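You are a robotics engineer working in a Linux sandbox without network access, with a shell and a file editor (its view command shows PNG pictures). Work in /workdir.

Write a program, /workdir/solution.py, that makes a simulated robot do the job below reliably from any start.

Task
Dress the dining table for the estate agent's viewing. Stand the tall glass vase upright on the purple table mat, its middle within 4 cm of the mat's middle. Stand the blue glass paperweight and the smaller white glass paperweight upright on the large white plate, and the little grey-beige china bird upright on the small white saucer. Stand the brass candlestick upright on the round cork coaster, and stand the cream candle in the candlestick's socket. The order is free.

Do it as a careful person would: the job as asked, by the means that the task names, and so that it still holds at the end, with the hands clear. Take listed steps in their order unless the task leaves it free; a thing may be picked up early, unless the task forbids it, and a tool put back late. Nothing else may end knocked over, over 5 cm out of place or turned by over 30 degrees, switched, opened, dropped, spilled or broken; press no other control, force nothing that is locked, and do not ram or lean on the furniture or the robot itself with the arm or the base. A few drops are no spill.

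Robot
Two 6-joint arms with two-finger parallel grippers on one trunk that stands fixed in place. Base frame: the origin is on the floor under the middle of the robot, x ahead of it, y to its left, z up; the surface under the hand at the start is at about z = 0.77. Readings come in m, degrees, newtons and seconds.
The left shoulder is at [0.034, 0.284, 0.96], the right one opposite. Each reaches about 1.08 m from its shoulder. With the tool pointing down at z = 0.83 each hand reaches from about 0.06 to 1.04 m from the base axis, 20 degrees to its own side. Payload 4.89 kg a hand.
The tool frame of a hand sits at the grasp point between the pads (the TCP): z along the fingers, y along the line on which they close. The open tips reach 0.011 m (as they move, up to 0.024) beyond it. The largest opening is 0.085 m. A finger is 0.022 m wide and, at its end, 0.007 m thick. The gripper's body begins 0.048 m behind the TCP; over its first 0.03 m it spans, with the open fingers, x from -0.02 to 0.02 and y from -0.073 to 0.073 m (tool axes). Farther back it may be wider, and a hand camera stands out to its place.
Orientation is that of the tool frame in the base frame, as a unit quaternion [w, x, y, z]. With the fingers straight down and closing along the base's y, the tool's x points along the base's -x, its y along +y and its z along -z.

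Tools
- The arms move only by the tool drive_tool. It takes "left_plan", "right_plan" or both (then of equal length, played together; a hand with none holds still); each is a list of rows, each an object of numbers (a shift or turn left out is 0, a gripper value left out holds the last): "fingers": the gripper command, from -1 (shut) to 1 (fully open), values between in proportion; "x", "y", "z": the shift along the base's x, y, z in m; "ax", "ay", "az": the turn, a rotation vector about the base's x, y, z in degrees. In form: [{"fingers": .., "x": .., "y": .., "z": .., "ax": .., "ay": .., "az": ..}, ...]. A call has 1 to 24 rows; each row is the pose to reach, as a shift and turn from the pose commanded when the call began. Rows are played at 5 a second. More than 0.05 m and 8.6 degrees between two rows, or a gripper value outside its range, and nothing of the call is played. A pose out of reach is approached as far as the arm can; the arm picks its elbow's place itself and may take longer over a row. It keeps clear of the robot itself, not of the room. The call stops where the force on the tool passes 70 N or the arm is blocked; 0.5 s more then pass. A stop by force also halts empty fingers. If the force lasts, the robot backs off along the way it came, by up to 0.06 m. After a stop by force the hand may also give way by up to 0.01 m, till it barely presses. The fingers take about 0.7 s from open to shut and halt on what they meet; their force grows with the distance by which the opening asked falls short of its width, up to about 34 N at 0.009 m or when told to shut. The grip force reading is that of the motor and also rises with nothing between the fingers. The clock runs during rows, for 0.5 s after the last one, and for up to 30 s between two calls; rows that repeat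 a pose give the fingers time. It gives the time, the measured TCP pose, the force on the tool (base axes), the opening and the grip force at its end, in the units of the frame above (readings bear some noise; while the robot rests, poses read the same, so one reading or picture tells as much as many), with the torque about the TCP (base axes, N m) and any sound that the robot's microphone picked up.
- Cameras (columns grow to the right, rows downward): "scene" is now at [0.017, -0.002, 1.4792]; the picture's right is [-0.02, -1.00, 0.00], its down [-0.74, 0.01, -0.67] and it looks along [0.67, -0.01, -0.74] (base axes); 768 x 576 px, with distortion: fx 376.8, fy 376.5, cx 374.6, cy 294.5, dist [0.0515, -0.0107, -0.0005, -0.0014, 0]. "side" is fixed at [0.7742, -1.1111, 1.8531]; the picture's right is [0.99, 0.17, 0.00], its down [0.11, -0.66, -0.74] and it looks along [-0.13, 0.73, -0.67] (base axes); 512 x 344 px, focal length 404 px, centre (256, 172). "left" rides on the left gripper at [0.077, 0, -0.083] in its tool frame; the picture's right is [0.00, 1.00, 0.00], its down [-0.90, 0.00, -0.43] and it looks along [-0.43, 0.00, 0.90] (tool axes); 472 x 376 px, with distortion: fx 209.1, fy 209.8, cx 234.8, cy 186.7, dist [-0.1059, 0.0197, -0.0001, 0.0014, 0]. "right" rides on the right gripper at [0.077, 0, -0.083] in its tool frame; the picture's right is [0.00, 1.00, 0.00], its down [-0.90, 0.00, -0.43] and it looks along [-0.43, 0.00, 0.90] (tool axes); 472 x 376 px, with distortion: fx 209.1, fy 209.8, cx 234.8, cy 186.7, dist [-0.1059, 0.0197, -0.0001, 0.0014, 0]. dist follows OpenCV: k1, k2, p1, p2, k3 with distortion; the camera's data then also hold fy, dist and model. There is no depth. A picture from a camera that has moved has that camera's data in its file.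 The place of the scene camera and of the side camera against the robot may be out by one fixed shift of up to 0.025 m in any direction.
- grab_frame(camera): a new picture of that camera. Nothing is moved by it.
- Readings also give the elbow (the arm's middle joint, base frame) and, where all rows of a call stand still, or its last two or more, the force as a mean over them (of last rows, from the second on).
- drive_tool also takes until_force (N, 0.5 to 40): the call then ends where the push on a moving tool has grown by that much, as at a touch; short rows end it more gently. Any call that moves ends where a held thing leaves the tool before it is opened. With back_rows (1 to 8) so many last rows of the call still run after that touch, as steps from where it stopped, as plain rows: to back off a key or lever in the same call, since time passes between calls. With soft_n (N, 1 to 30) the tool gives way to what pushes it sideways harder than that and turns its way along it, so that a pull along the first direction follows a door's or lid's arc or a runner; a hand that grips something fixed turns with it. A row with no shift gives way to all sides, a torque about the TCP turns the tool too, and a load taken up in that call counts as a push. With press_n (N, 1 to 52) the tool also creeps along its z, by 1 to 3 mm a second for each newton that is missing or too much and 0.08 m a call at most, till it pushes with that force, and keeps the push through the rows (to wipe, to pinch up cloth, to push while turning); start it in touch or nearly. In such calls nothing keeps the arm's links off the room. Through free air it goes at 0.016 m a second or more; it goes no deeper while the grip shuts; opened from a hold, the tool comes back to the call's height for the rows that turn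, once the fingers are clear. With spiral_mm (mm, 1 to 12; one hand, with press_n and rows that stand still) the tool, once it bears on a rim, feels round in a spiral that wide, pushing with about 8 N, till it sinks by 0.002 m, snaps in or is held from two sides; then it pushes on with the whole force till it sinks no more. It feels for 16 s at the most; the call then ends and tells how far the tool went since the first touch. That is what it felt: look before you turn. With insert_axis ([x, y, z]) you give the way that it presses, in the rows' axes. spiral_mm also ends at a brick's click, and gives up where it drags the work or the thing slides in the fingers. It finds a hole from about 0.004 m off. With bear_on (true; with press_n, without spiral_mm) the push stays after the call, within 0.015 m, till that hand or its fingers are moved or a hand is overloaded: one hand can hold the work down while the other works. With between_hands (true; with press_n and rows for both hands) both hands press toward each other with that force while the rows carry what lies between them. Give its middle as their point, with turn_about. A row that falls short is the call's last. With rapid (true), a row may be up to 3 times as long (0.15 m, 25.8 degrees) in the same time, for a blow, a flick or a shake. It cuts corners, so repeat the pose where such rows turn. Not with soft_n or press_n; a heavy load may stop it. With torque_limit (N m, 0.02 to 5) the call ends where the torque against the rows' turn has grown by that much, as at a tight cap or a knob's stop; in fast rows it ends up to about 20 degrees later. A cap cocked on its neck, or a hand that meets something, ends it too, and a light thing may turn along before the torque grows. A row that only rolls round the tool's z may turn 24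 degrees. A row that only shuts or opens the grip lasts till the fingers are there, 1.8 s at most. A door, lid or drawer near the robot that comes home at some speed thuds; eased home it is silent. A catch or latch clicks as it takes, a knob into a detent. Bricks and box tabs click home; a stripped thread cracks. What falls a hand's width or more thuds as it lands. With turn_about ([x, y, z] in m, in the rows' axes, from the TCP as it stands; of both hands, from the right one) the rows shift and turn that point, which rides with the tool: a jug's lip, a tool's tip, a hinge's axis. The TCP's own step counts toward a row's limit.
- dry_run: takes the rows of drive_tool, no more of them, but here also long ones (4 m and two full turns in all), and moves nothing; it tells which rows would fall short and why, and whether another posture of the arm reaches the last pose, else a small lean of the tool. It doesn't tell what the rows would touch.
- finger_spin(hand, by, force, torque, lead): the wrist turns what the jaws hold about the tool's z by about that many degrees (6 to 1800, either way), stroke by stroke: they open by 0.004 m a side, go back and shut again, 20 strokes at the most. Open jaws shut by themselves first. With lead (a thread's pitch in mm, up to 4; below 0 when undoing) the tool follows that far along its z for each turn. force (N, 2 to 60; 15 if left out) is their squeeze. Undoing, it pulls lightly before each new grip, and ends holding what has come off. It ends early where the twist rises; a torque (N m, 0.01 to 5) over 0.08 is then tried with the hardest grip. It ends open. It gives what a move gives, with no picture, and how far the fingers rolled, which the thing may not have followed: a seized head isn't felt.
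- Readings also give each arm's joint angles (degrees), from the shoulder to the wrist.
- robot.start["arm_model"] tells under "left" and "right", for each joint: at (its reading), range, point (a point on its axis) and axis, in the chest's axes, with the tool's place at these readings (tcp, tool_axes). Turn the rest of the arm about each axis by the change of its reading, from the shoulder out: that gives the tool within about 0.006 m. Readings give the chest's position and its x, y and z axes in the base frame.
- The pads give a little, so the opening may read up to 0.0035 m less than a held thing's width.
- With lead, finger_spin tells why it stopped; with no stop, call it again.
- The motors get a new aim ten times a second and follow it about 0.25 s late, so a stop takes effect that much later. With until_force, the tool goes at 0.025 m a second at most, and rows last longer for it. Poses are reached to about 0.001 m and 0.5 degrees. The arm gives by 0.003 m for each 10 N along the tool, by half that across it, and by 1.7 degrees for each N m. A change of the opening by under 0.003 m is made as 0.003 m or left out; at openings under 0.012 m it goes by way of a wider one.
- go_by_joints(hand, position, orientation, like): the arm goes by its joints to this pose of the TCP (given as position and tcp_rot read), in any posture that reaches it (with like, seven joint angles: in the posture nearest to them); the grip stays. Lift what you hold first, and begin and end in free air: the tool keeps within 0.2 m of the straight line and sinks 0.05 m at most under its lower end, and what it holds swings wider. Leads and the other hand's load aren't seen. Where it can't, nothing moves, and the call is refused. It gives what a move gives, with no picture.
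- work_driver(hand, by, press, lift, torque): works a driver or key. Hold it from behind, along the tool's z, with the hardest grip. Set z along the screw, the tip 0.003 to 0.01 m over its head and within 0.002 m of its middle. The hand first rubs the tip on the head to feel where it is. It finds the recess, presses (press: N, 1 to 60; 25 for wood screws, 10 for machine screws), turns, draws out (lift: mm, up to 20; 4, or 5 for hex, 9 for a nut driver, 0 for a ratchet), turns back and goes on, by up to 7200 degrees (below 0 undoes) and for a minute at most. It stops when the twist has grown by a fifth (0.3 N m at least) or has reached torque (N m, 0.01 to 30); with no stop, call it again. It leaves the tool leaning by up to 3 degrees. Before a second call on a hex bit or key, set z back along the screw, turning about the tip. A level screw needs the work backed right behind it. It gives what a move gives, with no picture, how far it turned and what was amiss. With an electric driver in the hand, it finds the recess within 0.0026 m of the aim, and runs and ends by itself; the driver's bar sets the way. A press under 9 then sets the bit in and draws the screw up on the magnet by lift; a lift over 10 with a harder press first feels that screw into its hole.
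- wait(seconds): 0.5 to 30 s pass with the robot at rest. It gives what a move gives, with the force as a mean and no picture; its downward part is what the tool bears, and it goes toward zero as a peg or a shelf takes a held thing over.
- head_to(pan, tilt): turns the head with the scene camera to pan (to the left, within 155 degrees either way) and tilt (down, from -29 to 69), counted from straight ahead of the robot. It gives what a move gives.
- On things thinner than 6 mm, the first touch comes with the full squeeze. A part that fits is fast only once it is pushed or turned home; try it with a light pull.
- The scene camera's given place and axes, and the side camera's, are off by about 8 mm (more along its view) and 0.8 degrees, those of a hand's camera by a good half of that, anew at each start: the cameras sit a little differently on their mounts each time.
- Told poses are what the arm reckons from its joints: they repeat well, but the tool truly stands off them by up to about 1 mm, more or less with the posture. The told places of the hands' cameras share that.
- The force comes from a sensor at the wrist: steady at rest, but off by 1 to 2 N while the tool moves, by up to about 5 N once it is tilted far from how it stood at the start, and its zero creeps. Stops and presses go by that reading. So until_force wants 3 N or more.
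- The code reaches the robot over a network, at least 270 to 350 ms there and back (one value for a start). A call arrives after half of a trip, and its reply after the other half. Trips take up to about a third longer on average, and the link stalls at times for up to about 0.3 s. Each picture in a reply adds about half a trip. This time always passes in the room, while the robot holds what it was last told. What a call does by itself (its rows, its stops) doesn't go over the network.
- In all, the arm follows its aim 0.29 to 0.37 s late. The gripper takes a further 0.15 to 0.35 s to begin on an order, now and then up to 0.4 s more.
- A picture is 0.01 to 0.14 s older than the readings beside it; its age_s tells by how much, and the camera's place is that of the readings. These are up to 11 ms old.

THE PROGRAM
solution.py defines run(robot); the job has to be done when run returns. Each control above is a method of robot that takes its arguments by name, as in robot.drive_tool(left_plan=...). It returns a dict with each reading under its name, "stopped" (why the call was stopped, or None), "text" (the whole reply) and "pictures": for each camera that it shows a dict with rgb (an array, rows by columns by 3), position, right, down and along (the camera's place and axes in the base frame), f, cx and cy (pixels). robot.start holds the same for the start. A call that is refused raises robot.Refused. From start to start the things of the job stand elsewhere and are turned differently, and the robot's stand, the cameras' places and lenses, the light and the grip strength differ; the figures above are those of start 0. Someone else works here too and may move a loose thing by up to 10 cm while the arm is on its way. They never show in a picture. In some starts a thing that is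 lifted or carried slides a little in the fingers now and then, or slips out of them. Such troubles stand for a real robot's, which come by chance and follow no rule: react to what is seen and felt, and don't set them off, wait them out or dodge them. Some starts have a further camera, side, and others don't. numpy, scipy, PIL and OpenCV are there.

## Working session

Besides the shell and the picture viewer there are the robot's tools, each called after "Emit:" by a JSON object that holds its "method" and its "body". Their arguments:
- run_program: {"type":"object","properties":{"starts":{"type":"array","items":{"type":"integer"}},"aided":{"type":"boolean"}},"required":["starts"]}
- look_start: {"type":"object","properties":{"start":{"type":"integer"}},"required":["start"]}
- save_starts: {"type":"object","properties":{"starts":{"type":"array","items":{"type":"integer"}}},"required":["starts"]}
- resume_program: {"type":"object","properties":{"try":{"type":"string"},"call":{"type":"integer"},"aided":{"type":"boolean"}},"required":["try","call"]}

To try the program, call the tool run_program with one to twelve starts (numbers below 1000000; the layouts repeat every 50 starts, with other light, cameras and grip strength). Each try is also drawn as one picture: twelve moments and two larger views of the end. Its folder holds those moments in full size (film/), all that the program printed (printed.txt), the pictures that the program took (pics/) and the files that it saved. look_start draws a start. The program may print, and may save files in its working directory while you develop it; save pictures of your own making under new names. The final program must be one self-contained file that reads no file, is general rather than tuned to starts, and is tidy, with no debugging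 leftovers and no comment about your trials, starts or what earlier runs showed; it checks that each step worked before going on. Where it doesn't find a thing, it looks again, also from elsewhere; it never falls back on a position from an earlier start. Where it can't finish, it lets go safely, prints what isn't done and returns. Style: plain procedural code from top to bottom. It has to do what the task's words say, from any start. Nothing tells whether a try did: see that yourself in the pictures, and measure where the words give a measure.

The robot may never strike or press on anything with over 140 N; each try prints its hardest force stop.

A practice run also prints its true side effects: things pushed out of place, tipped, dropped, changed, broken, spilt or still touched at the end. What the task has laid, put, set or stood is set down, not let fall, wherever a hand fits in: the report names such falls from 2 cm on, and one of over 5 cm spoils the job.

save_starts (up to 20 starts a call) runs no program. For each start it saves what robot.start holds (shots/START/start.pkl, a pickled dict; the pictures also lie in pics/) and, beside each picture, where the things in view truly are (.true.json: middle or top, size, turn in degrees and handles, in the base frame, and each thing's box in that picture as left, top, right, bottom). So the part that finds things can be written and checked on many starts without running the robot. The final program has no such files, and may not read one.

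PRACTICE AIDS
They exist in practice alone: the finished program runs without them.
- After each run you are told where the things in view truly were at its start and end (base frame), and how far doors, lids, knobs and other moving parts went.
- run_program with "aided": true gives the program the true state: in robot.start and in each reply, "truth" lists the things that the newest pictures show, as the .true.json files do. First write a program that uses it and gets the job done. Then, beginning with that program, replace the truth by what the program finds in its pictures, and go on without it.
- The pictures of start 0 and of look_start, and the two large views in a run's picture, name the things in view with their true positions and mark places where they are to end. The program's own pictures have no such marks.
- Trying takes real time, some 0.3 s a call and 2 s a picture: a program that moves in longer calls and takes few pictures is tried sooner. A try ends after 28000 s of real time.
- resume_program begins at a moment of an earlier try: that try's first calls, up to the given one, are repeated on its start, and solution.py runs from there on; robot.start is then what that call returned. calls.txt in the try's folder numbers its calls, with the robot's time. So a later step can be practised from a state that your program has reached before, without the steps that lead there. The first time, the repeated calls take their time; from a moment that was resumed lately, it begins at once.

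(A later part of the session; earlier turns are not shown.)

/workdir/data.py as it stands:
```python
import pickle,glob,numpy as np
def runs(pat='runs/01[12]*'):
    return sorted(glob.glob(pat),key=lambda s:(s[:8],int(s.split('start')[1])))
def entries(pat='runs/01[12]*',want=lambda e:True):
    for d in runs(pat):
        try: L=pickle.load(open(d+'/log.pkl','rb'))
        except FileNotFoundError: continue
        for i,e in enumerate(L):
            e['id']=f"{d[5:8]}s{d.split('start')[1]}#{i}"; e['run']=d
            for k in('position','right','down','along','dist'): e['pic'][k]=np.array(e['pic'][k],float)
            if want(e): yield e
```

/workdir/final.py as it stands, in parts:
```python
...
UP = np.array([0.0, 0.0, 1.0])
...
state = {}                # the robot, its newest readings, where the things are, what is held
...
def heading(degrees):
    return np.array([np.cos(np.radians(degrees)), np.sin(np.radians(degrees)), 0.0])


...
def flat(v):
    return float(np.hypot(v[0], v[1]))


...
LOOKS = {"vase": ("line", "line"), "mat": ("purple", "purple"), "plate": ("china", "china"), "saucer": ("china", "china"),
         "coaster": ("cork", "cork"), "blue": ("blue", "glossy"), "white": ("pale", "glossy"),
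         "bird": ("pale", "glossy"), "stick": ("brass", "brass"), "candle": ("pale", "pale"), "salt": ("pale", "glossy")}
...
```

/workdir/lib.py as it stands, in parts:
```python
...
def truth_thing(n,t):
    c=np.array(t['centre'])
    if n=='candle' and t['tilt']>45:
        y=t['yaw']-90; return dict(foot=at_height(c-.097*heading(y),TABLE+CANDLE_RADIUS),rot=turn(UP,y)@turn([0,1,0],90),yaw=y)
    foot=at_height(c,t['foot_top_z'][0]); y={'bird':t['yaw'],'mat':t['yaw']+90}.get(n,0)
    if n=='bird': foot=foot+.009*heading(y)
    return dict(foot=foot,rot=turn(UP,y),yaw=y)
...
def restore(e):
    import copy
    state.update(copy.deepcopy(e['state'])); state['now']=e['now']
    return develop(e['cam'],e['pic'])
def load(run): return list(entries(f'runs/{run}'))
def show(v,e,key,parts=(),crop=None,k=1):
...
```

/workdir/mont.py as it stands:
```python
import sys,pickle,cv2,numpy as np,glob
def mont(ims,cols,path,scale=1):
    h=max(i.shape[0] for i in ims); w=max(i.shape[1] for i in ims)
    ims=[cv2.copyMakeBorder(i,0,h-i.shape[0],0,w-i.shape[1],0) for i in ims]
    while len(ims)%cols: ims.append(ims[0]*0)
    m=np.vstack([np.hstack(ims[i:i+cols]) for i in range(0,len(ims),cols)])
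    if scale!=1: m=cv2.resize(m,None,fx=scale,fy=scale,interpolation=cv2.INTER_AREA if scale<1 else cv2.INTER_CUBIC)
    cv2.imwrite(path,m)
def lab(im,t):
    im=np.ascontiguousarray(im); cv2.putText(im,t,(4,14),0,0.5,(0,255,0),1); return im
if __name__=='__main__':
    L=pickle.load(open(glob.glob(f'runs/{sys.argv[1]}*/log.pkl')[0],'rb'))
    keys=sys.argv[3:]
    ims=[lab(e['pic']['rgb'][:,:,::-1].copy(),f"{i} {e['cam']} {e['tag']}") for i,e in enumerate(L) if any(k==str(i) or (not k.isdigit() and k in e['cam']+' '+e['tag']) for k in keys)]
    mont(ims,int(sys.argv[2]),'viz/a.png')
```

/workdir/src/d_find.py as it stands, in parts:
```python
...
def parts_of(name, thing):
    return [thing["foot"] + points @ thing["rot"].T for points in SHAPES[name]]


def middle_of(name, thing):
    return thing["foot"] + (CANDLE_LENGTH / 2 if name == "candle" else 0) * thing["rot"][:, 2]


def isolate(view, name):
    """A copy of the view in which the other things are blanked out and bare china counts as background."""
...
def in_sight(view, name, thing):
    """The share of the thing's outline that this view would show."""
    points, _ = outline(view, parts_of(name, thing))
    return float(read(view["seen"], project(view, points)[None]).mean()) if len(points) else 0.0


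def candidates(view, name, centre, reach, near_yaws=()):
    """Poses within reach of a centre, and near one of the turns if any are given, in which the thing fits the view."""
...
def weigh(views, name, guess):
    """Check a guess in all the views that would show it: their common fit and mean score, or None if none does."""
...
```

Emit:
{"method": "run_program", "body": {"starts": [14,23,24,25,26,27,28,29,30,31,32,33], "aided": true}}

```text
start 14: the program ran to its end; ended at 322 s after 175 calls; force stops 0; side effects: none; picture: runs/017_start14/film.png
truly, at the start (base frame, m): tall glass vase middle [0.64, -0.081, 0.939], turned 77.0 degrees; table mat middle [0.89, 0.01, 0.773], turned -90.0 degrees; glass paperweight middle [0.503, -0.554, 0.805], turned -60.0 degrees; dinner plate middle [0.758, -0.32, 0.782], turned -177.0 degrees; glass paperweight middle [0.5, -0.357, 0.793], turned 86.0 degrees; china bird middle [0.496, -0.177, 0.796], turned 142.0 degrees; saucer middle [0.831, 0.36, 0.78], turned 74.0 degrees; brass candlestick middle [0.693, 0.165, 0.84], turned 64.0 degrees; coaster middle [0.548, 0.214, 0.773], turned -140.0 degrees; dinner candle middle [0.523, 0.31, 0.78], turned -90.0 degrees; left candlestick's socket top [0.693, 0.165, 0.882], turned 64.0 degrees
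truly, at the end (base frame, m): tall glass vase middle [0.885, 0.013, 0.945], turned 78.0 degrees; table mat middle [0.89, 0.01, 0.773], turned -90.0 degrees; glass paperweight middle [0.797, -0.316, 0.812], turned -55.0 degrees; dinner plate middle [0.758, -0.32, 0.782], turned -177.0 degrees; glass paperweight middle [0.711, -0.328, 0.799], turned 87.0 degrees; china bird middle [0.837, 0.357, 0.802], turned 160.0 degrees; saucer middle [0.831, 0.36, 0.78], turned 74.0 degrees; brass candlestick middle [0.544, 0.214, 0.845], turned 70.0 degrees; coaster middle [0.548, 0.214, 0.773], turned -140.0 degrees; dinner candle middle [0.543, 0.215, 0.987], turned 61.0 degrees; left candlestick's socket top [0.544, 0.214, 0.887], turned 70.0 degrees; salt shaker middle [0.6, 0.5, 0.814], turned -90.0 degrees
STOP 201.7 do_job:stick stopped in row 5 (left hand): the held thing left the tool; the comman
Trouble: the stick has slipped out of the fingers
poke 1.3 poke 21.9 real 571 robot 321.9

start 23: the program ran to its end; ended at 339 s after 184 calls; force stops 0; side effects: none; picture: runs/017_start23/film.png
truly, at the start (base frame, m): tall glass vase middle [0.721, -0.056, 0.939], turned -6.0 degrees; table mat middle [0.99, 0.01, 0.773], turned -90.0 degrees; glass paperweight middle [0.641, -0.331, 0.805], turned -120.0 degrees; dinner plate middle [0.85, -0.312, 0.782], turned -95.0 degrees; glass paperweight middle [0.592, -0.206, 0.793], turned 20.0 degrees; china bird middle [0.586, 0.011, 0.796], turned 52.0 degrees; saucer middle [0.97, 0.26, 0.78], turned -90.0 degrees; brass candlestick middle [0.82, 0.334, 0.84], turned -132.0 degrees; coaster middle [0.656, 0.14, 0.773], turned 119.0 degrees; dinner candle middle [0.623, 0.31, 0.78],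 turned -90.0 degrees; left candlestick's socket top [0.82, 0.334, 0.882], turned -132.0 degrees; salt shaker middle [0.7, 0.5, 0.814], turned -90.0 degrees
truly, at the end (base frame, m): tall glass vase middle [0.982, 0.013, 0.945], turned -8.0 degrees; table mat middle [0.99, 0.01, 0.773], turned -90.0 degrees; glass paperweight middle [0.893, -0.306, 0.812], turned -120.0 degrees; dinner plate middle [0.85, -0.312, 0.782], turned -95.0 degrees; glass paperweight middle [0.807, -0.319, 0.799], turned 18.0 degrees; china bird middle [0.961, 0.26, 0.802], turned 1.0 degrees; saucer middle [0.97, 0.26, 0.78], turned -90.0 degrees; brass candlestick middle [0.656, 0.14, 0.845], turned -133.0 degrees; coaster middle [0.656, 0.14, 0.773], turned 119.0 degrees; dinner candle middle [0.655, 0.14, 0.988], turned 42.0 degrees; left candlestick's socket top [0.656, 0.14, 0.887], turned -133.0 degrees
Trouble: the white is not to be seen where it was
poke 0.6 poke -0.5 poke 0.9 poke -1.0 poke 22.3 real 639 robot 338.4

start 24: the program ran to its end; ended at 269 s after 147 calls; force stops 0; side effects: none; picture: runs/017_start24/film.png
truly, at the start (base frame, m): tall glass vase middle [0.665, -0.039, 0.939], turned 171.0 degrees; table mat middle [0.89, 0.01, 0.773], turned -90.0 degrees; glass paperweight middle [0.602, -0.579, 0.805], turned 174.0 degrees; dinner plate middle [0.78, -0.29, 0.782], turned -90.0 degrees; glass paperweight middle [0.519, -0.199, 0.793], turned -106.0 degrees; china bird middle [0.499, -0.067, 0.796], turned 133.0 degrees; saucer middle [0.858, 0.386, 0.78], turned -88.0 degrees; brass candlestick middle [0.697, 0.267, 0.84], turned 126.0 degrees; coaster middle [0.544, 0.203, 0.773], turned 114.0 degrees; dinner candle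 middle [0.523, 0.31, 0.78], turned -90.0 degrees; left candlestick's socket top [0.697, 0.267, 0.882], turned 126.0 degrees
truly, at the end (base frame, m): tall glass vase middle [0.889, 0.01, 0.945], turned 170.0 degrees; table mat middle [0.89, 0.01, 0.773], turned -90.0 degrees; glass paperweight middle [0.82, -0.283, 0.812], turned 174.0 degrees; dinner plate middle [0.78, -0.29, 0.782], turned -90.0 degrees; glass paperweight middle [0.734, -0.299, 0.799], turned -86.0 degrees; china bird middle [0.868, 0.383, 0.802], turned 160.0 degrees; saucer middle [0.858, 0.386, 0.78], turned -88.0 degrees; brass candlestick middle [0.546, 0.205, 0.845], turned 126.0 degrees; coaster middle [0.545, 0.203, 0.773], turned 114.0 degrees; dinner candle middle [0.545, 0.203, 0.988], turned 62.0 degrees; left candlestick's socket top [0.546, 0.205, 0.887], turned 126.0 degrees; salt shaker middle [0.6, 0.5, 0.814], turned -90.0 degrees
poke 21.2 real 480 robot 269.2

start 25: the program ran to its end; ended at 388 s after 210 calls; force stops 0; side effects: none; picture: runs/017_start25/film.png
truly, at the start (base frame, m): tall glass vase middle [0.708, 0.031, 0.939], turned 10.0 degrees; table mat middle [0.94, 0.06, 0.773], turned -90.0 degrees; glass paperweight middle [0.61, -0.327, 0.805], turned -174.0 degrees; dinner plate middle [0.83, -0.24, 0.782], turned -90.0 degrees; glass paperweight middle [0.568, -0.164, 0.793], turned 41.0 degrees; china bird middle [0.558, -0.063, 0.796], turned -30.0 degrees; saucer middle [0.894, 0.321, 0.78], turned 96.0 degrees; brass candlestick middle [0.78, 0.489, 0.84], turned 141.0 degrees; coaster middle [0.608, 0.256, 0.773], turned -122.0 degrees; dinner candle middle [0.573, 0.36, 0.78], turned -90.0 degrees; left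 candlestick's socket top [0.78, 0.489, 0.882], turned 141.0 degrees; salt shaker middle [0.65, 0.55, 0.814], turned -90.0 degrees
truly, at the end (base frame, m): tall glass vase middle [0.935, 0.059, 0.945], turned 7.0 degrees; table mat middle [0.94, 0.06, 0.773], turned -90.0 degrees; glass paperweight middle [0.864, -0.231, 0.812], turned -174.0 degrees; dinner plate middle [0.83, -0.24, 0.782], turned -90.0 degrees; glass paperweight middle [0.782, -0.256, 0.799], turned 51.0 degrees; china bird middle [0.885, 0.325, 0.802], turned -23.0 degrees; saucer middle [0.894, 0.321, 0.78], turned 96.0 degrees; brass candlestick middle [0.612, 0.26, 0.845], turned 145.0 degrees; coaster middle [0.609, 0.256, 0.773], turned -122.0 degrees; dinner candle middle [0.611, 0.26, 0.987], turned 41.0 degrees; left candlestick's socket top [0.612, 0.26, 0.887], turned 145.0 degrees; salt shaker middle [0.65, 0.55, 0.814], turned -90.0 degrees
Trouble: the white is not to be seen where it was
Trouble: the white is not to be seen where it was
Trouble: the white is not to be seen where it was
STOP 234.6 do_job:stick stopped in row 5 (left hand): the held thing left the tool; the comman
Trouble: the stick has slipped out of the fingers
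poke -1.0 poke 21.9 real 696 robot 388.1

start 26: the program ran to its end; ended at 277 s after 150 calls; force stops 0; side effects: none; picture: runs/017_start26/film.png
truly, at the start (base frame, m): tall glass vase middle [0.677, -0.05, 0.939], turned 73.0 degrees; table mat middle [0.89, 0.01, 0.773], turned -90.0 degrees; glass paperweight middle [0.55, -0.561, 0.805], turned 84.0 degrees; dinner plate middle [0.782, -0.42, 0.782], turned -96.0 degrees; glass paperweight middle [0.503, -0.148, 0.793], turned -76.0 degrees; china bird middle [0.51, -0.276, 0.796], turned 167.0 degrees; saucer middle [0.795, 0.364, 0.78], turned -44.0 degrees; brass candlestick middle [0.707, 0.104, 0.84], turned 74.0 degrees; coaster middle [0.514, 0.073, 0.773], turned -105.0 degrees; dinner candle middle [0.523, 0.31, 0.78], turned -90.0 degrees; left candlestick's socket top [0.707, 0.104, 0.882], turned 74.0 degrees
truly, at the end (base frame, m): tall glass vase middle [0.892, 0.006, 0.945], turned 72.0 degrees; table mat middle [0.89, 0.01, 0.773], turned -90.0 degrees; glass paperweight middle [0.818, -0.421, 0.812], turned 84.0 degrees; dinner plate middle [0.782, -0.42, 0.782], turned -96.0 degrees; glass paperweight middle [0.73, -0.421, 0.799], turned -36.0 degrees; china bird middle [0.805, 0.362, 0.802], turned 171.0 degrees; saucer middle [0.795, 0.364, 0.78], turned -44.0 degrees; brass candlestick middle [0.515, 0.072, 0.845], turned 74.0 degrees; coaster middle [0.515, 0.073, 0.773], turned -105.0 degrees; dinner candle middle [0.515, 0.073, 0.988], turned 60.0 degrees; left candlestick's socket top [0.515, 0.072, 0.887], turned 74.0 degrees; salt shaker middle [0.6, 0.5, 0.814], turned -90.0 degrees
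replan blue poke 22.0 real 502 robot 277.2

start 27: the program ran to its end; ended at 310 s after 169 calls; force stops 0; side effects: none; picture: runs/017_start27/film.png
truly, at the start (base frame, m): tall glass vase middle [0.75, 0.06, 0.939], turned -90.0 degrees; table mat middle [0.94, 0.06, 0.773], turned -90.0 degrees; glass paperweight middle [0.56, -0.444, 0.805], turned -135.0 degrees; dinner plate middle [0.828, -0.294, 0.782], turned -1.0 degrees; glass paperweight middle [0.628, -0.067, 0.793], turned -4.0 degrees; china bird middle [0.63, 0.038, 0.796], turned -28.0 degrees; saucer middle [0.881, 0.459, 0.78], turned -175.0 degrees; brass candlestick middle [0.892, 0.267, 0.84], turned -89.0 degrees; coaster middle [0.574, 0.223, 0.773], turned 144.0 degrees; dinner candle middle [0.573, 0.36, 0.78], turned -90.0 degrees; left candlestick's socket top [0.892, 0.267, 0.882], turned -89.0 degrees
truly, at the end (base frame, m): tall glass vase middle [0.937, 0.057, 0.945], turned -88.0 degrees; table mat middle [0.94, 0.06, 0.773], turned -90.0 degrees; glass paperweight middle [0.869, -0.287, 0.812], turned -135.0 degrees; dinner plate middle [0.828, -0.294, 0.782], turned -1.0 degrees; glass paperweight middle [0.782, -0.304, 0.799], turned -54.0 degrees; china bird middle [0.874, 0.458, 0.802], turned 8.0 degrees; saucer middle [0.881, 0.459, 0.78], turned -175.0 degrees; brass candlestick middle [0.576, 0.223, 0.845], turned -89.0 degrees; coaster middle [0.575, 0.223, 0.773], turned 144.0 degrees; dinner candle middle [0.575, 0.224, 0.988], turned 41.0 degrees; left candlestick's socket top [0.576, 0.223, 0.887], turned -89.0 degrees; salt shaker middle [0.65, 0.55, 0.814], turned -90.0 degrees
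poke 0.6 poke -0.3 poke -0.4 poke -0.2 poke 22.2 real 582 robot 310.1

start 28: the program ran to its end; ended at 296 s after 165 calls; force stops 0; side effects: none; picture: runs/017_start28/film.png
truly, at the start (base frame, m): tall glass vase middle [0.794, -0.052, 0.939], turned 74.0 degrees; table mat middle [0.99, 0.01, 0.773], turned -90.0 degrees; glass paperweight middle [0.745, -0.529, 0.805], turned 118.0 degrees; dinner plate middle [0.88, -0.29, 0.782], turned -90.0 degrees; glass paperweight middle [0.663, -0.227, 0.793], turned 59.0 degrees; china bird middle [0.607, -0.042, 0.796], turned 75.0 degrees; saucer middle [0.902, 0.395, 0.78], turned 139.0 degrees; brass candlestick middle [0.614, 0.236, 0.84], turned 95.0 degrees; coaster middle [0.622, 0.101, 0.773], turned -64.0 degrees; dinner candle middle [0.623, 0.31, 0.78], turned -90.0 degrees; left candlestick's socket top [0.614, 0.236, 0.882], turned 95.0 degrees
truly, at the end (base frame, m): tall glass vase middle [0.992, 0.011, 0.945], turned 70.0 degrees; table mat middle [0.99, 0.01, 0.773], turned -90.0 degrees; glass paperweight middle [0.92, -0.281, 0.812], turned 118.0 degrees; dinner plate middle [0.88, -0.29, 0.782], turned -90.0 degrees; glass paperweight middle [0.834, -0.299, 0.799], turned 58.0 degrees; china bird middle [0.894, 0.393, 0.802], turned 22.0 degrees; saucer middle [0.902, 0.395, 0.78], turned 139.0 degrees; brass candlestick middle [0.619, 0.104, 0.845], turned 95.0 degrees; coaster middle [0.622, 0.101, 0.773], turned -64.0 degrees; dinner candle middle [0.619, 0.104, 0.988], turned 42.0 degrees; left candlestick's socket top [0.619, 0.104, 0.887], turned 95.0 degrees
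replan blue poke 1.9 poke -0.7 poke 22.2 real 528 robot 296.0

start 29: the program ran to its end; ended at 312 s after 169 calls; force stops 0; side effects: none; picture: runs/017_start29/film.png
truly, at the start (base frame, m): tall glass vase middle [0.75, 0.01, 0.939], turned -90.0 degrees; table mat middle [0.94, 0.01, 0.773], turned -90.0 degrees; glass paperweight middle [0.636, -0.404, 0.805], turned -168.0 degrees; dinner plate middle [0.83, -0.29, 0.782], turned -90.0 degrees; glass paperweight middle [0.566, -0.247, 0.793], turned -99.0 degrees; china bird middle [0.553, -0.062, 0.796], turned 8.0 degrees; saucer middle [0.904, 0.31, 0.78], turned -176.0 degrees; brass candlestick middle [0.754, 0.155, 0.84], turned 138.0 degrees; coaster middle [0.596, 0.099, 0.773], turned -21.0 degrees; dinner candle middle [0.573, 0.31, 0.78], turned -90.0 degrees; left candlestick's socket top [0.754, 0.155, 0.882], turned 138.0 degrees
truly, at the end (base frame, m): tall glass vase middle [0.93, 0.008, 0.945], turned -93.0 degrees; table mat middle [0.94, 0.01, 0.773], turned -90.0 degrees; glass paperweight middle [0.863, -0.283, 0.812], turned -168.0 degrees; dinner plate middle [0.83, -0.29, 0.782], turned -90.0 degrees; glass paperweight middle [0.778, -0.304, 0.799], turned -89.0 degrees; china bird middle [0.895, 0.308, 0.802], turned 11.0 degrees; saucer middle [0.904, 0.31, 0.78], turned -176.0 degrees; brass candlestick middle [0.596, 0.102, 0.845], turned 136.0 degrees; coaster middle [0.596, 0.099, 0.773], turned -21.0 degrees; dinner candle middle [0.596, 0.103, 0.988], turned 41.0 degrees; left candlestick's socket top [0.596, 0.102, 0.887], turned 136.0 degrees; salt shaker middle [0.65, 0.5, 0.814], turned -90.0 degrees
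STOP 195.2 do_job:stick stopped in row 5 (left hand): the held thing left the tool; the comman
Trouble: the stick has slipped out of the fingers
poke -0.7 poke 22.3 real 557 robot 311.3

start 30: the program ran to its end; ended at 282 s after 147 calls; force stops 0; side effects: none; picture: runs/017_start30/film.png
truly, at the start (base frame, m): tall glass vase middle [0.788, -0.064, 0.939], turned 76.0 degrees; table mat middle [0.99, 0.01, 0.773], turned -90.0 degrees; glass paperweight middle [0.629, -0.297, 0.805], turned -113.0 degrees; dinner plate middle [0.864, -0.446, 0.782], turned -174.0 degrees; glass paperweight middle [0.881, -0.225, 0.793], turned -165.0 degrees; china bird middle [0.627, -0.09, 0.796], turned -146.0 degrees; saucer middle [0.885, 0.405, 0.78], turned 27.0 degrees; brass candlestick middle [0.836, 0.234, 0.84], turned 102.0 degrees; coaster middle [0.699, 0.175, 0.773], turned 141.0 degrees; dinner candle middle [0.623, 0.31, 0.78], turned -90.0 degrees; left candlestick's socket top [0.836, 0.234, 0.882], turned 102.0 degrees
truly, at the end (base frame, m): tall glass vase middle [0.984, 0.003, 0.945], turned 74.0 degrees; table mat middle [0.99, 0.01, 0.773], turned -90.0 degrees; glass paperweight middle [0.904, -0.448, 0.812], turned -113.0 degrees; dinner plate middle [0.864, -0.446, 0.782], turned -174.0 degrees; glass paperweight middle [0.818, -0.445, 0.799], turned -175.0 degrees; china bird middle [0.894, 0.406, 0.802], turned -169.0 degrees; saucer middle [0.885, 0.405, 0.78], turned 27.0 degrees; brass candlestick middle [0.698, 0.175, 0.845], turned 102.0 degrees; coaster middle [0.7, 0.175, 0.773], turned 141.0 degrees; dinner candle middle [0.697, 0.176, 0.988], turned 41.0 degrees; left candlestick's socket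 top [0.698, 0.175, 0.887], turned 102.0 degrees
poke 22.3 real 524 robot 282.1

start 31: the program ran to its end; ended at 348 s after 188 calls; force stops 0; side effects: none; picture: runs/017_start31/film.png
truly, at the start (base frame, m): tall glass vase middle [0.75, 0.06, 0.939], turned -90.0 degrees; table mat middle [0.94, 0.06, 0.773], turned -90.0 degrees; glass paperweight middle [0.639, -0.389, 0.805], turned 99.0 degrees; dinner plate middle [0.85, -0.287, 0.782], turned -180.0 degrees; glass paperweight middle [0.688, -0.09, 0.793], turned -82.0 degrees; china bird middle [0.552, -0.158, 0.796], turned 84.0 degrees; saucer middle [0.864, 0.45, 0.78], turned -151.0 degrees; brass candlestick middle [0.704, 0.262, 0.84], turned -166.0 degrees; coaster middle [0.592, 0.056, 0.773], turned -119.0 degrees; dinner candle middle [0.573, 0.36, 0.78], turned -90.0 degrees; left candlestick's socket top [0.704, 0.262, 0.882], turned -166.0 degrees
truly, at the end (base frame, m): tall glass vase middle [0.929, 0.058, 0.945], turned -93.0 degrees; table mat middle [0.94, 0.06, 0.773], turned -90.0 degrees; glass paperweight middle [0.882, -0.281, 0.812], turned 98.0 degrees; dinner plate middle [0.85, -0.287, 0.782], turned -180.0 degrees; glass paperweight middle [0.797, -0.301, 0.799], turned -82.0 degrees; china bird middle [0.874, 0.447, 0.802], turned 160.0 degrees; saucer middle [0.864, 0.45, 0.78], turned -151.0 degrees; brass candlestick middle [0.588, 0.059, 0.845], turned -173.0 degrees; coaster middle [0.592, 0.056, 0.773], turned -119.0 degrees; dinner candle middle [0.588, 0.059, 0.987], turned 42.0 degrees; left candlestick's socket top [0.588, 0.059, 0.887], turned -173.0 degrees; salt shaker middle [0.65, 0.55, 0.814], turned -90.0 degrees
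replan bird STOP 203.5 do_job:stick stopped in row 6 (left hand): the held thing left the tool; the comman
Trouble: the left hand was held up: stopped in row 6 (left hand): the held thing left the tool; the commanded pose is now the measured one
poke 1.6 poke 0.3 poke -0.4 poke -0.4 poke 21.9 real 648 robot 348.1

start 32: the program ran to its end; ended at 270 s after 149 calls; force stops 0; side effects: none; picture: runs/017_start32/film.png
truly, at the start (base frame, m): tall glass vase middle [0.722, -0.027, 0.939], turned -149.0 degrees; table mat middle [0.94, 0.01, 0.773], turned -90.0 degrees; glass paperweight middle [0.58, -0.301, 0.805], turned -94.0 degrees; dinner plate middle [0.83, -0.29, 0.782], turned -90.0 degrees; glass paperweight middle [0.591, -0.152, 0.793], turned 98.0 degrees; china bird middle [0.552, -0.053, 0.796], turned 148.0 degrees; saucer middle [0.879, 0.402, 0.78], turned 143.0 degrees; brass candlestick middle [0.748, 0.157, 0.84], turned -95.0 degrees; coaster middle [0.559, 0.146, 0.773], turned 87.0 degrees; dinner candle middle [0.573, 0.31, 0.78], turned -90.0 degrees; left candlestick's socket top [0.748, 0.157, 0.882], turned -95.0 degrees
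truly, at the end (base frame, m): tall glass vase middle [0.929, 0.008, 0.945], turned -152.0 degrees; table mat middle [0.94, 0.01, 0.773], turned -90.0 degrees; glass paperweight middle [0.867, -0.284, 0.812], turned -84.0 degrees; dinner plate middle [0.83, -0.29, 0.782], turned -90.0 degrees; glass paperweight middle [0.781, -0.301, 0.799], turned 129.0 degrees; china bird middle [0.889, 0.398, 0.802], turned 160.0 degrees; saucer middle [0.879, 0.402, 0.78], turned 143.0 degrees; brass candlestick middle [0.558, 0.144, 0.845], turned -95.0 degrees; coaster middle [0.56, 0.146, 0.773], turned 87.0 degrees; dinner candle middle [0.557, 0.144, 0.988], turned 41.0 degrees; left candlestick's socket top [0.558, 0.144, 0.887], turned -95.0 degrees; salt shaker middle [0.65, 0.5, 0.814], turned -90.0 degrees
replan white poke 22.0 real 483 robot 269.6

start 33: the program ran to its end; ended at 272 s after 148 calls; force stops 0; side effects: none; picture: runs/017_start33/film.png
truly, at the start (base frame, m): tall glass vase middle [0.75, 0.01, 0.939], turned -90.0 degrees; table mat middle [0.94, 0.01, 0.773], turned -90.0 degrees; glass paperweight middle [0.591, -0.419, 0.805], turned -130.0 degrees; dinner plate middle [0.825, -0.332, 0.782], turned 169.0 degrees; glass paperweight middle [0.635, -0.078, 0.793], turned -44.0 degrees; china bird middle [0.544, -0.265, 0.796], turned 93.0 degrees; saucer middle [0.883, 0.354, 0.78], turned -109.0 degrees; brass candlestick middle [0.747, 0.134, 0.84], turned 91.0 degrees; coaster middle [0.598, 0.062, 0.773], turned -163.0 degrees; dinner candle middle [0.573, 0.31, 0.78], turned -90.0 degrees; left candlestick's socket top [0.747, 0.134, 0.882], turned 91.0 degrees; salt shaker middle [0.65, 0.5, 0.814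], turned -90.0 degrees
truly, at the end (base frame, m): tall glass vase middle [0.935, 0.008, 0.945], turned -93.0 degrees; table mat middle [0.94, 0.01, 0.773], turned -90.0 degrees; glass paperweight middle [0.865, -0.328, 0.812], turned -142.0 degrees; dinner plate middle [0.825, -0.332, 0.782], turned 169.0 degrees; glass paperweight middle [0.78, -0.34, 0.799], turned -44.0 degrees; china bird middle [0.893, 0.35, 0.802], turned 160.0 degrees; saucer middle [0.883, 0.354, 0.78], turned -109.0 degrees; brass candlestick middle [0.599, 0.063, 0.845], turned 91.0 degrees; coaster middle [0.599, 0.062, 0.773], turned -163.0 degrees; dinner candle middle [0.599, 0.063, 0.988], turned 41.0 degrees; left candlestick's socket top [0.599, 0.063, 0.887], turned 91.0 degrees; salt shaker middle [0.65, 0.5, 0.814], turned -90.0 degrees
replan blue poke 21.4 real 492 robot 272.0
```

```bash
cd /workdir && for r in 014_start8 017_start23 017_start25; do echo == $r; grep -B9 "! follow the white" runs/$r/trace.txt | cut -c1-170 | grep -v "^--" | tail -32; done
```

```text
== 014_start8
>> do_job:white/close_in:white
117.7 r11 [0.737, -0.1459, 0.8842] F[0.1, -0.5, 0.1] w0.0783 
   pic 29 right
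   = follow white 0.0033 <[0.7347, -0.1439, 0.77] y0 s0.59 ax[0.0, 0.0, 1.0]>
121.2 r10 [0.7346, -0.1441, 0.8385] F[0.3, 0.5, 0.1] w0.0783 
   pic 30 right
   = follow white 0.0004 <[0.7346, -0.1435, 0.77] y0 s0.58 ax[0.0, 0.0, 1.0]>
124.5 r9 [0.735, -0.1433, 0.7936] F[0.0, 0.3, 0.3] w0.0783 
   pic 31 right
   ! follow the white is not to be seen where it was
== 017_start23
   pic 28 right
   = follow blue 0.0017 <[0.8909, -0.3049, 0.776] y0 s0.58 ax[0.0, 0.0, 1.0]>
>> do_job:white
>> do_job:white/close_in:white
118.8 r10 [0.59, -0.2034, 0.8834] F[0.0, -0.1, 0.8] w0.0784 
   pic 29 right
   = follow white 0.0022 <[0.5923, -0.2055, 0.77] y0 s0.74 ax[0.0, 0.0, 1.0]>
122.2 r9 [0.5927, -0.2057, 0.8395] F[0.0, -0.5, 0.4] w0.0784  white[0.658, -0.159, 0.793] y19 t0 f0.77
   pic 30 right
   ! follow the white is not to be seen where it was
== 017_start25
>> do_job:white/close_in:white
114.3 r11 [0.5687, -0.1605, 0.8839] F[-0.2, -0.3, -0.4] w0.0783 
   pic 29 right
   = follow white 0.0041 <[0.5682, -0.1642, 0.77] y0 s0.52 ax[0.0, 0.0, 1.0]>
117.6 r9 [0.5689, -0.1641, 0.8391] F[0.0, 0.2, 0.4] w0.0783 
   pic 30 right
   = follow white 0.0003 <[0.568, -0.164, 0.77] y0 s0.53 ax[0.0, 0.0, 1.0]>
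121.2 r10 [0.5683, -0.164, 0.7945] F[-0.5, -0.4, 0.3] w0.0783 
   pic 31 right
   ! follow the white is not to be seen where it was
>> do_job:white/close_in:white
138.8 r10 [0.5679, -0.1637, 0.8836] F[-0.1, -0.2, 0.0] w0.0783 
   pic 35 right
   = follow white 0.0003 <[0.5681, -0.1638, 0.77] y0 s0.52 ax[0.0, 0.0, 1.0]>
142.2 r9 [0.5681, -0.164, 0.8392] F[-0.3, -0.4, -0.1] w0.0783 
   pic 36 right
   = follow white 0.0005 <[0.5682, -0.1642, 0.77] y0 s0.53 ax[0.0, 0.0, 1.0]>
145.7 r10 [0.5682, -0.1641, 0.7939] F[-0.4, 0.0, -0.4] w0.0783 
   pic 37 right
   ! follow the white is not to be seen where it was
>> do_job:white/close_in:white
163.7 r10 [0.568, -0.1645, 0.8842] F[0.0, -0.2, -0.3] w0.0783 
   pic 41 right
   = follow white 0.0003 <[0.568, -0.164, 0.77] y0 s0.54 ax[0.0, 0.0, 1.0]>
167.4 r10 [0.5687, -0.1642, 0.8393] F[-0.2, -0.1, 0.0] w0.0783 
   pic 42 right
   = follow white 0.0003 <[0.5683, -0.164, 0.77] y0 s0.52 ax[0.0, 0.0, 1.0]>
170.9 r10 [0.5683, -0.1642, 0.7937] F[-0.3, 0.0, -0.3] w0.0783 
   pic 43 right
   ! follow the white is not to be seen where it was
```

```bash
cd /workdir && cat > t16.py <<'E'
from lib import *
import sys
ims=[]
for a in sys.argv[2:]:
    r,i,n=a.split(':'); e=load(r)[int(i)]
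    v=isolate(restore(e),n); t=truth_thing(n,e['truth'][n]) if n in e['truth'] else state['things'][n]
    ims+=show(v,e,LOOKS[n][int(sys.argv[1])],[parts_of(n,t)] if sys.argv[1]=='1' else [])
    f=candidates(v,n,middle_of(n,t),0.02); print(a,[round(x['score'],2) for x in f],in_sight(v,n,t),state['wood'][e['cam']])
mont(ims,4,'viz/a.png',.85)
E
python3 t16.py 0 014_start8:31:white 017_start23:30:white 017_start25:30:white 017_start25:31:white 017_start24:31:white 017_start26:33:white
```

```text
014_start8:31:white [0.4, 0.36] 0.9515625238418579 [-0.5471876  -0.14183453  4.604989  ]
017_start23:30:white [0.53, 0.43] 0.8480224609375 [-0.6052011  -0.12573692  4.622754  ]
017_start25:30:white [0.52] 1.0 [-0.5503459  -0.13188697  4.5793724 ]
017_start25:31:white [0.37] 1.0 [-0.55640495 -0.13439414  4.6226816 ]
017_start24:31:white [0.83] 1.0 [-0.5833857  -0.11385273  4.468651  ]
017_start26:33:white [np.float64(0.06)] 0.06269530951976776 [-0.5598191 -0.0789263  4.6870003]
```

View /workdir/viz/a.png

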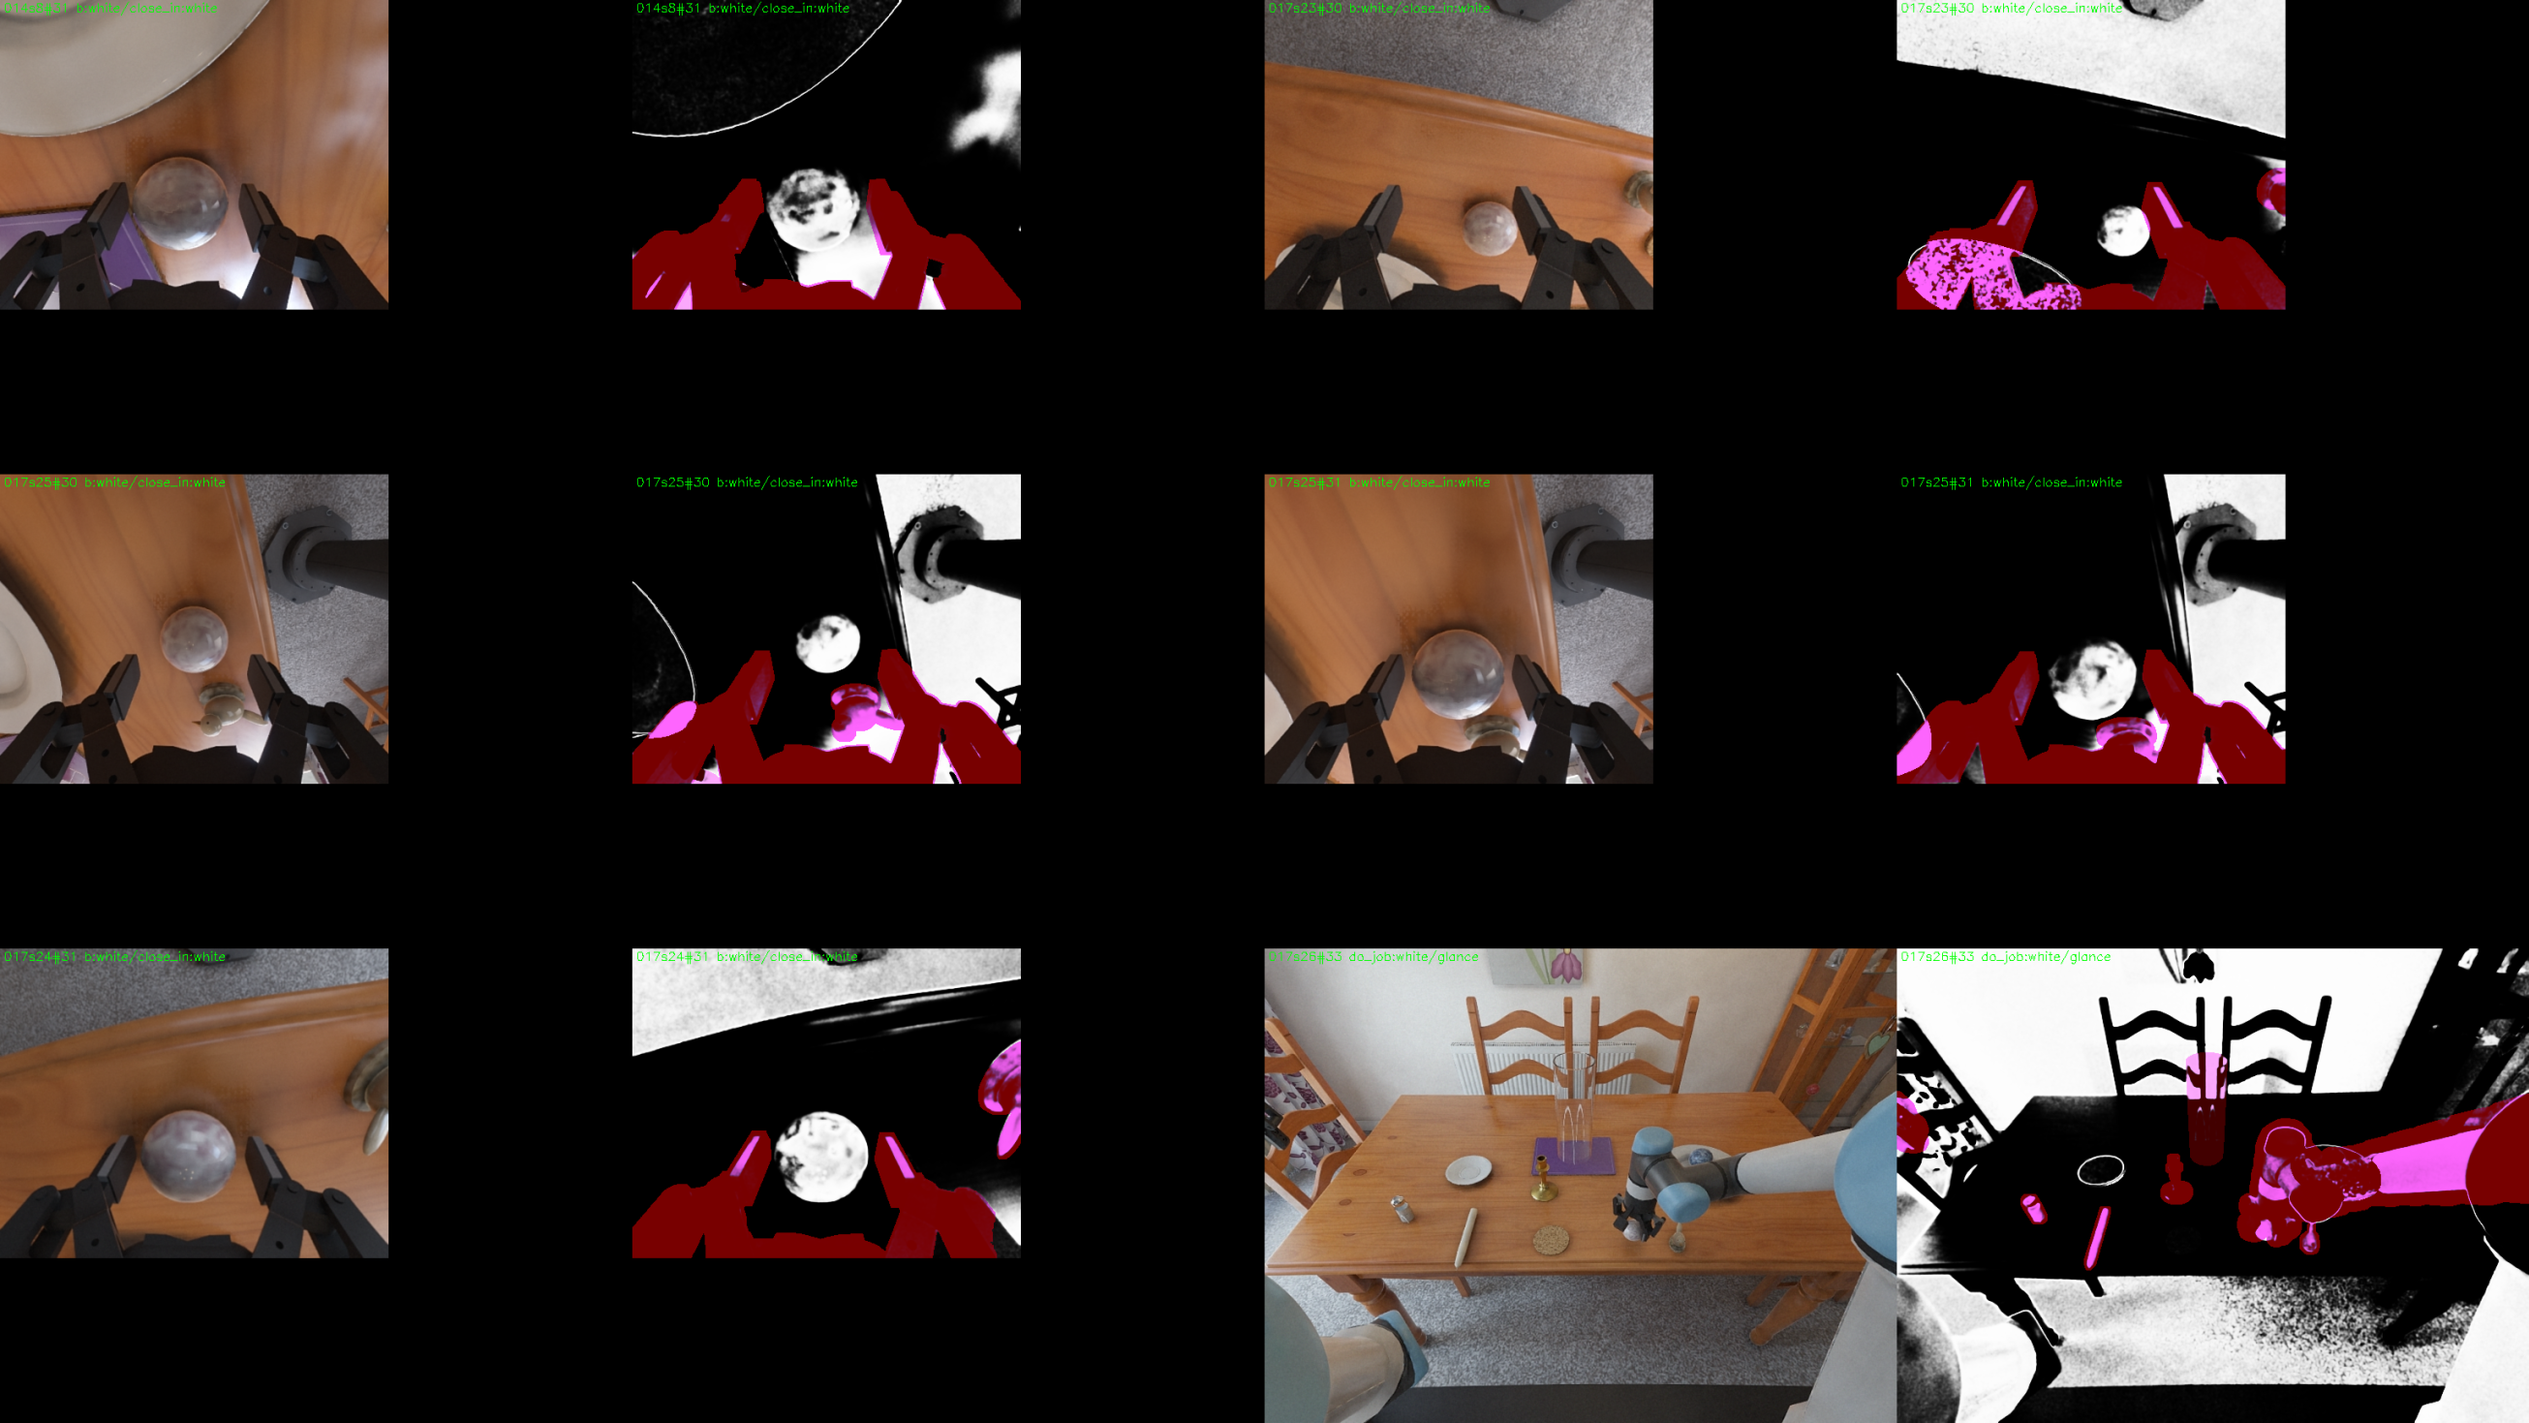

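```bash
cd /workdir && cat > t17.py <<'E'
from lib import *
import glob,sys,collections
rng=np.random.default_rng(0)
R=collections.defaultdict(list)
for d in sorted(glob.glob('runs/01[47]_*'))[int(sys.argv[1])::2]:
    L=load(d[5:])
    for e in L:
        if e['cam']=='scene': continue
        t=e['tag']; n=t.split(':')[-1] if 'close_in' in t else 'vase' if t in('do_job:vase','do_job:vase/watch_vase') else t[7:] if t in('do_job:blue','do_job:white','do_job:bird','do_job:stick') else None
        if n not in e['truth'] or n not in e['state']['things']: continue
        v=isolate(restore(e),n); T=truth_thing(n,e['truth'][n]); k=n+('' if 'close_in' in t or n=='vase' else '_put')
        w=weigh([v],n,T)
        g=weigh([v],n,{**T,'foot':T['foot']+rng.uniform(.06,.1)*heading(rng.uniform(0,360))})
        R[k].append((w['score'] if w else -1,flat(w['foot']-T['foot']) if w else 0,g['score'] if g else 0,e['id']))
pickle.dump(dict(R),open(f'res{sys.argv[1]}.pkl','wb'))
E
cat > r17.py <<'E'
import pickle,numpy as np
A=[pickle.load(open(f'res{k}.pkl','rb')) for k in(0,1)]
for n in A[0]:
    r=A[0][n]+A[1][n]; s=np.array([x[:3] for x in r])
    print(n,len(r),'low',[(round(float(x[0]),2),x[3]) for x in sorted(r)[:4]],'med',np.median(s[:,0]).round(2),'err',np.percentile(s[:,1]*1000,[50,95,100]).round(1),'ghost',np.sort(s[:,2])[-4:].round(2))
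E
(python3 t17.py 0 & python3 t17.py 1; wait); python3 r17.py
python3 - <<'E'
import sys; sys.path.insert(0,'/workdir')
from lib import *
e=load('017_start23')[30]; v=isolate(restore(e),'white')
print([(np.round(c['foot'],3),round(c['score'],2)) for c in candidates(v,'white',state['things']['white']['foot'],.13)],e['truth']['white']['centre'],state['things']['bird']['foot'])
E
```

```text
vase 150 low [(0.46, '017s24#17'), (0.48, '014s20#17'), (0.52, '014s11#17'), (0.54, '017s26#17')] med 0.68 err [1.9 3.5 4.8] ghost [0.23 0.24 0.28 0.29]
blue 77 low [(0.48, '014s20#24'), (0.53, '017s29#24'), (0.55, '017s26#25'), (0.56, '017s31#24')] med 0.76 err [ 2.   4.2 11.5] ghost [0.77 0.79 0.79 0.88]
blue_put 24 low [(0.57, '014s21#28'), (0.58, '014s20#28'), (0.58, '017s23#28'), (0.59, '014s17#40')] med 0.61 err [2.9 3.8 3.9] ghost [0.61 0.62 0.65 0.65]
white 91 low [(0.37, '017s25#31'), (0.38, '017s25#43'), (0.38, '017s25#37'), (0.4, '014s8#31')] med 0.7 err [ 1.1  4.1 18.8] ghost [0.75 0.79 0.82 0.85]
white_put 24 low [(0.61, '017s31#35'), (0.67, '017s28#36'), (0.67, '014s19#36'), (0.71, '017s25#82')] med 0.77 err [0.8 1.9 2.2] ghost [0.26 0.73 0.77 0.77]
bird 73 low [(0.38, '014s17#50'), (0.39, '017s28#39'), (0.41, '017s23#43'), (0.47, '017s30#38')] med 0.88 err [1.  2.9 3.7] ghost [0.54 0.56 0.71 0.87]
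bird_put 24 low [(0.51, '017s29#42'), (0.51, '017s28#43'), (0.53, '014s16#42'), (0.53, '017s23#47')] med 0.66 err [1.4 3.3 3.5] ghost [0.29 0.46 0.61 0.67]
stick 89 low [(0.78, '017s25#54'), (0.78, '017s25#61'), (0.79, '017s25#60'), (0.8, '014s22#43')] med 0.88 err [1.3 2.8 3.2] ghost [0.91 0.92 0.92 0.93]
stick_put 24 low [(0.71, '014s11#49'), (0.71, '017s25#66'), (0.73, '014s20#49'), (0.74, '017s31#57')] med 0.79 err [1.5 2.1 4.9] ghost [0.76 0.78 0.78 0.8 ]
candle 75 low [(0.78, '014s11#51'), (0.78, '014s11#52'), (0.81, '014s8#60'), (0.82, '014s22#56')] med 0.9 err [1.7 3.  3.7] ghost [0.89 0.89 0.9  0.9 ]
[(array([ 0.664, -0.147,  0.77 ]), 0.4), (array([ 0.501, -0.066,  0.77 ]), 0.26), (array([ 0.5 , -0.32,  0.77]), 0.24), (array([ 0.5  , -0.288,  0.77 ]), 0.21)] [0.658, -0.159, 0.793] [0.58942315 0.02025575 0.77      ]
```

```bash
cd /workdir && python3 - <<'E'
import pickle,numpy as np
A=[pickle.load(open(f'res{k}.pkl','rb')) for k in(0,1)]
for n in('blue','white'):
    r=A[0][n]+A[1][n]; print(n,[(round(x[1]*1000,1),round(float(x[0]),2),x[3]) for x in sorted(r,key=lambda x:-x[1])[:7]])
E
cat > t16.py <<'E'
from lib import *
import sys
ims=[]
for a in sys.argv[1:]:
    r,i,n=a.split(':'); e=load(r.replace('s','_start'))[int(i)]
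    v=isolate(restore(e),n); t=truth_thing(n,e['truth'][n]) if n in e['truth'] else state['things'][n]
    w=weigh([v],n,t)
    ims+=[cv2.resize(x,None,fx=.7,fy=.7,interpolation=cv2.INTER_AREA) for x in show(v,e,LOOKS[n][1],[parts_of(n,t)]+([parts_of(n,w)] if w else []),crop=middle_of(n,t)+.03*UP,k=2)]
    print(a,w and (round(w['score'],2),np.round((w['foot']-t['foot'])*1000,1)))
mont(ims,4,'viz/a.png')
E
```

```text
blue [(11.5, 0.58, '014s19#22'), (6.4, 0.55, '017s26#25'), (5.1, 0.53, '017s29#24'), (4.6, 0.56, '017s31#24'), (4.1, 0.61, '017s25#24'), (3.5, 0.8, '017s33#25'), (3.3, 0.92, '014s14#24')]
white [(18.8, 0.38, '017s25#43'), (14.0, 0.38, '017s25#37'), (13.4, 0.37, '017s25#31'), (7.8, 0.4, '014s8#31'), (4.9, 0.88, '014s3#29'), (3.3, 0.58, '014s20#31'), (2.6, 0.81, '017s29#29')]
```

```bash
cd /workdir && python3 t16.py 014s19:22:blue 017s26:25:blue 017s29:24:blue 014s20:24:blue 017s25:43:white 014s8:31:white 014s17:50:bird 017s28:39:bird
```

```text
014s19:22:blue (0.58, array([-6.9, -9.2,  0. ]))
017s26:25:blue (0.55, array([6. , 2.3, 0. ]))
017s29:24:blue (0.53, array([3.8, 3.3, 0. ]))
014s20:24:blue (0.48, array([-3. ,  1.1,  0. ]))
017s25:43:white (0.38, array([-10.3,  15.7,   0. ]))
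014s8:31:white (0.4, array([-1.4,  7.6,  0. ]))
014s17:50:bird (0.38, array([0.1, 0.3, 0. ]))
017s28:39:bird (0.39, array([0.4, 0.7, 0. ]))
```

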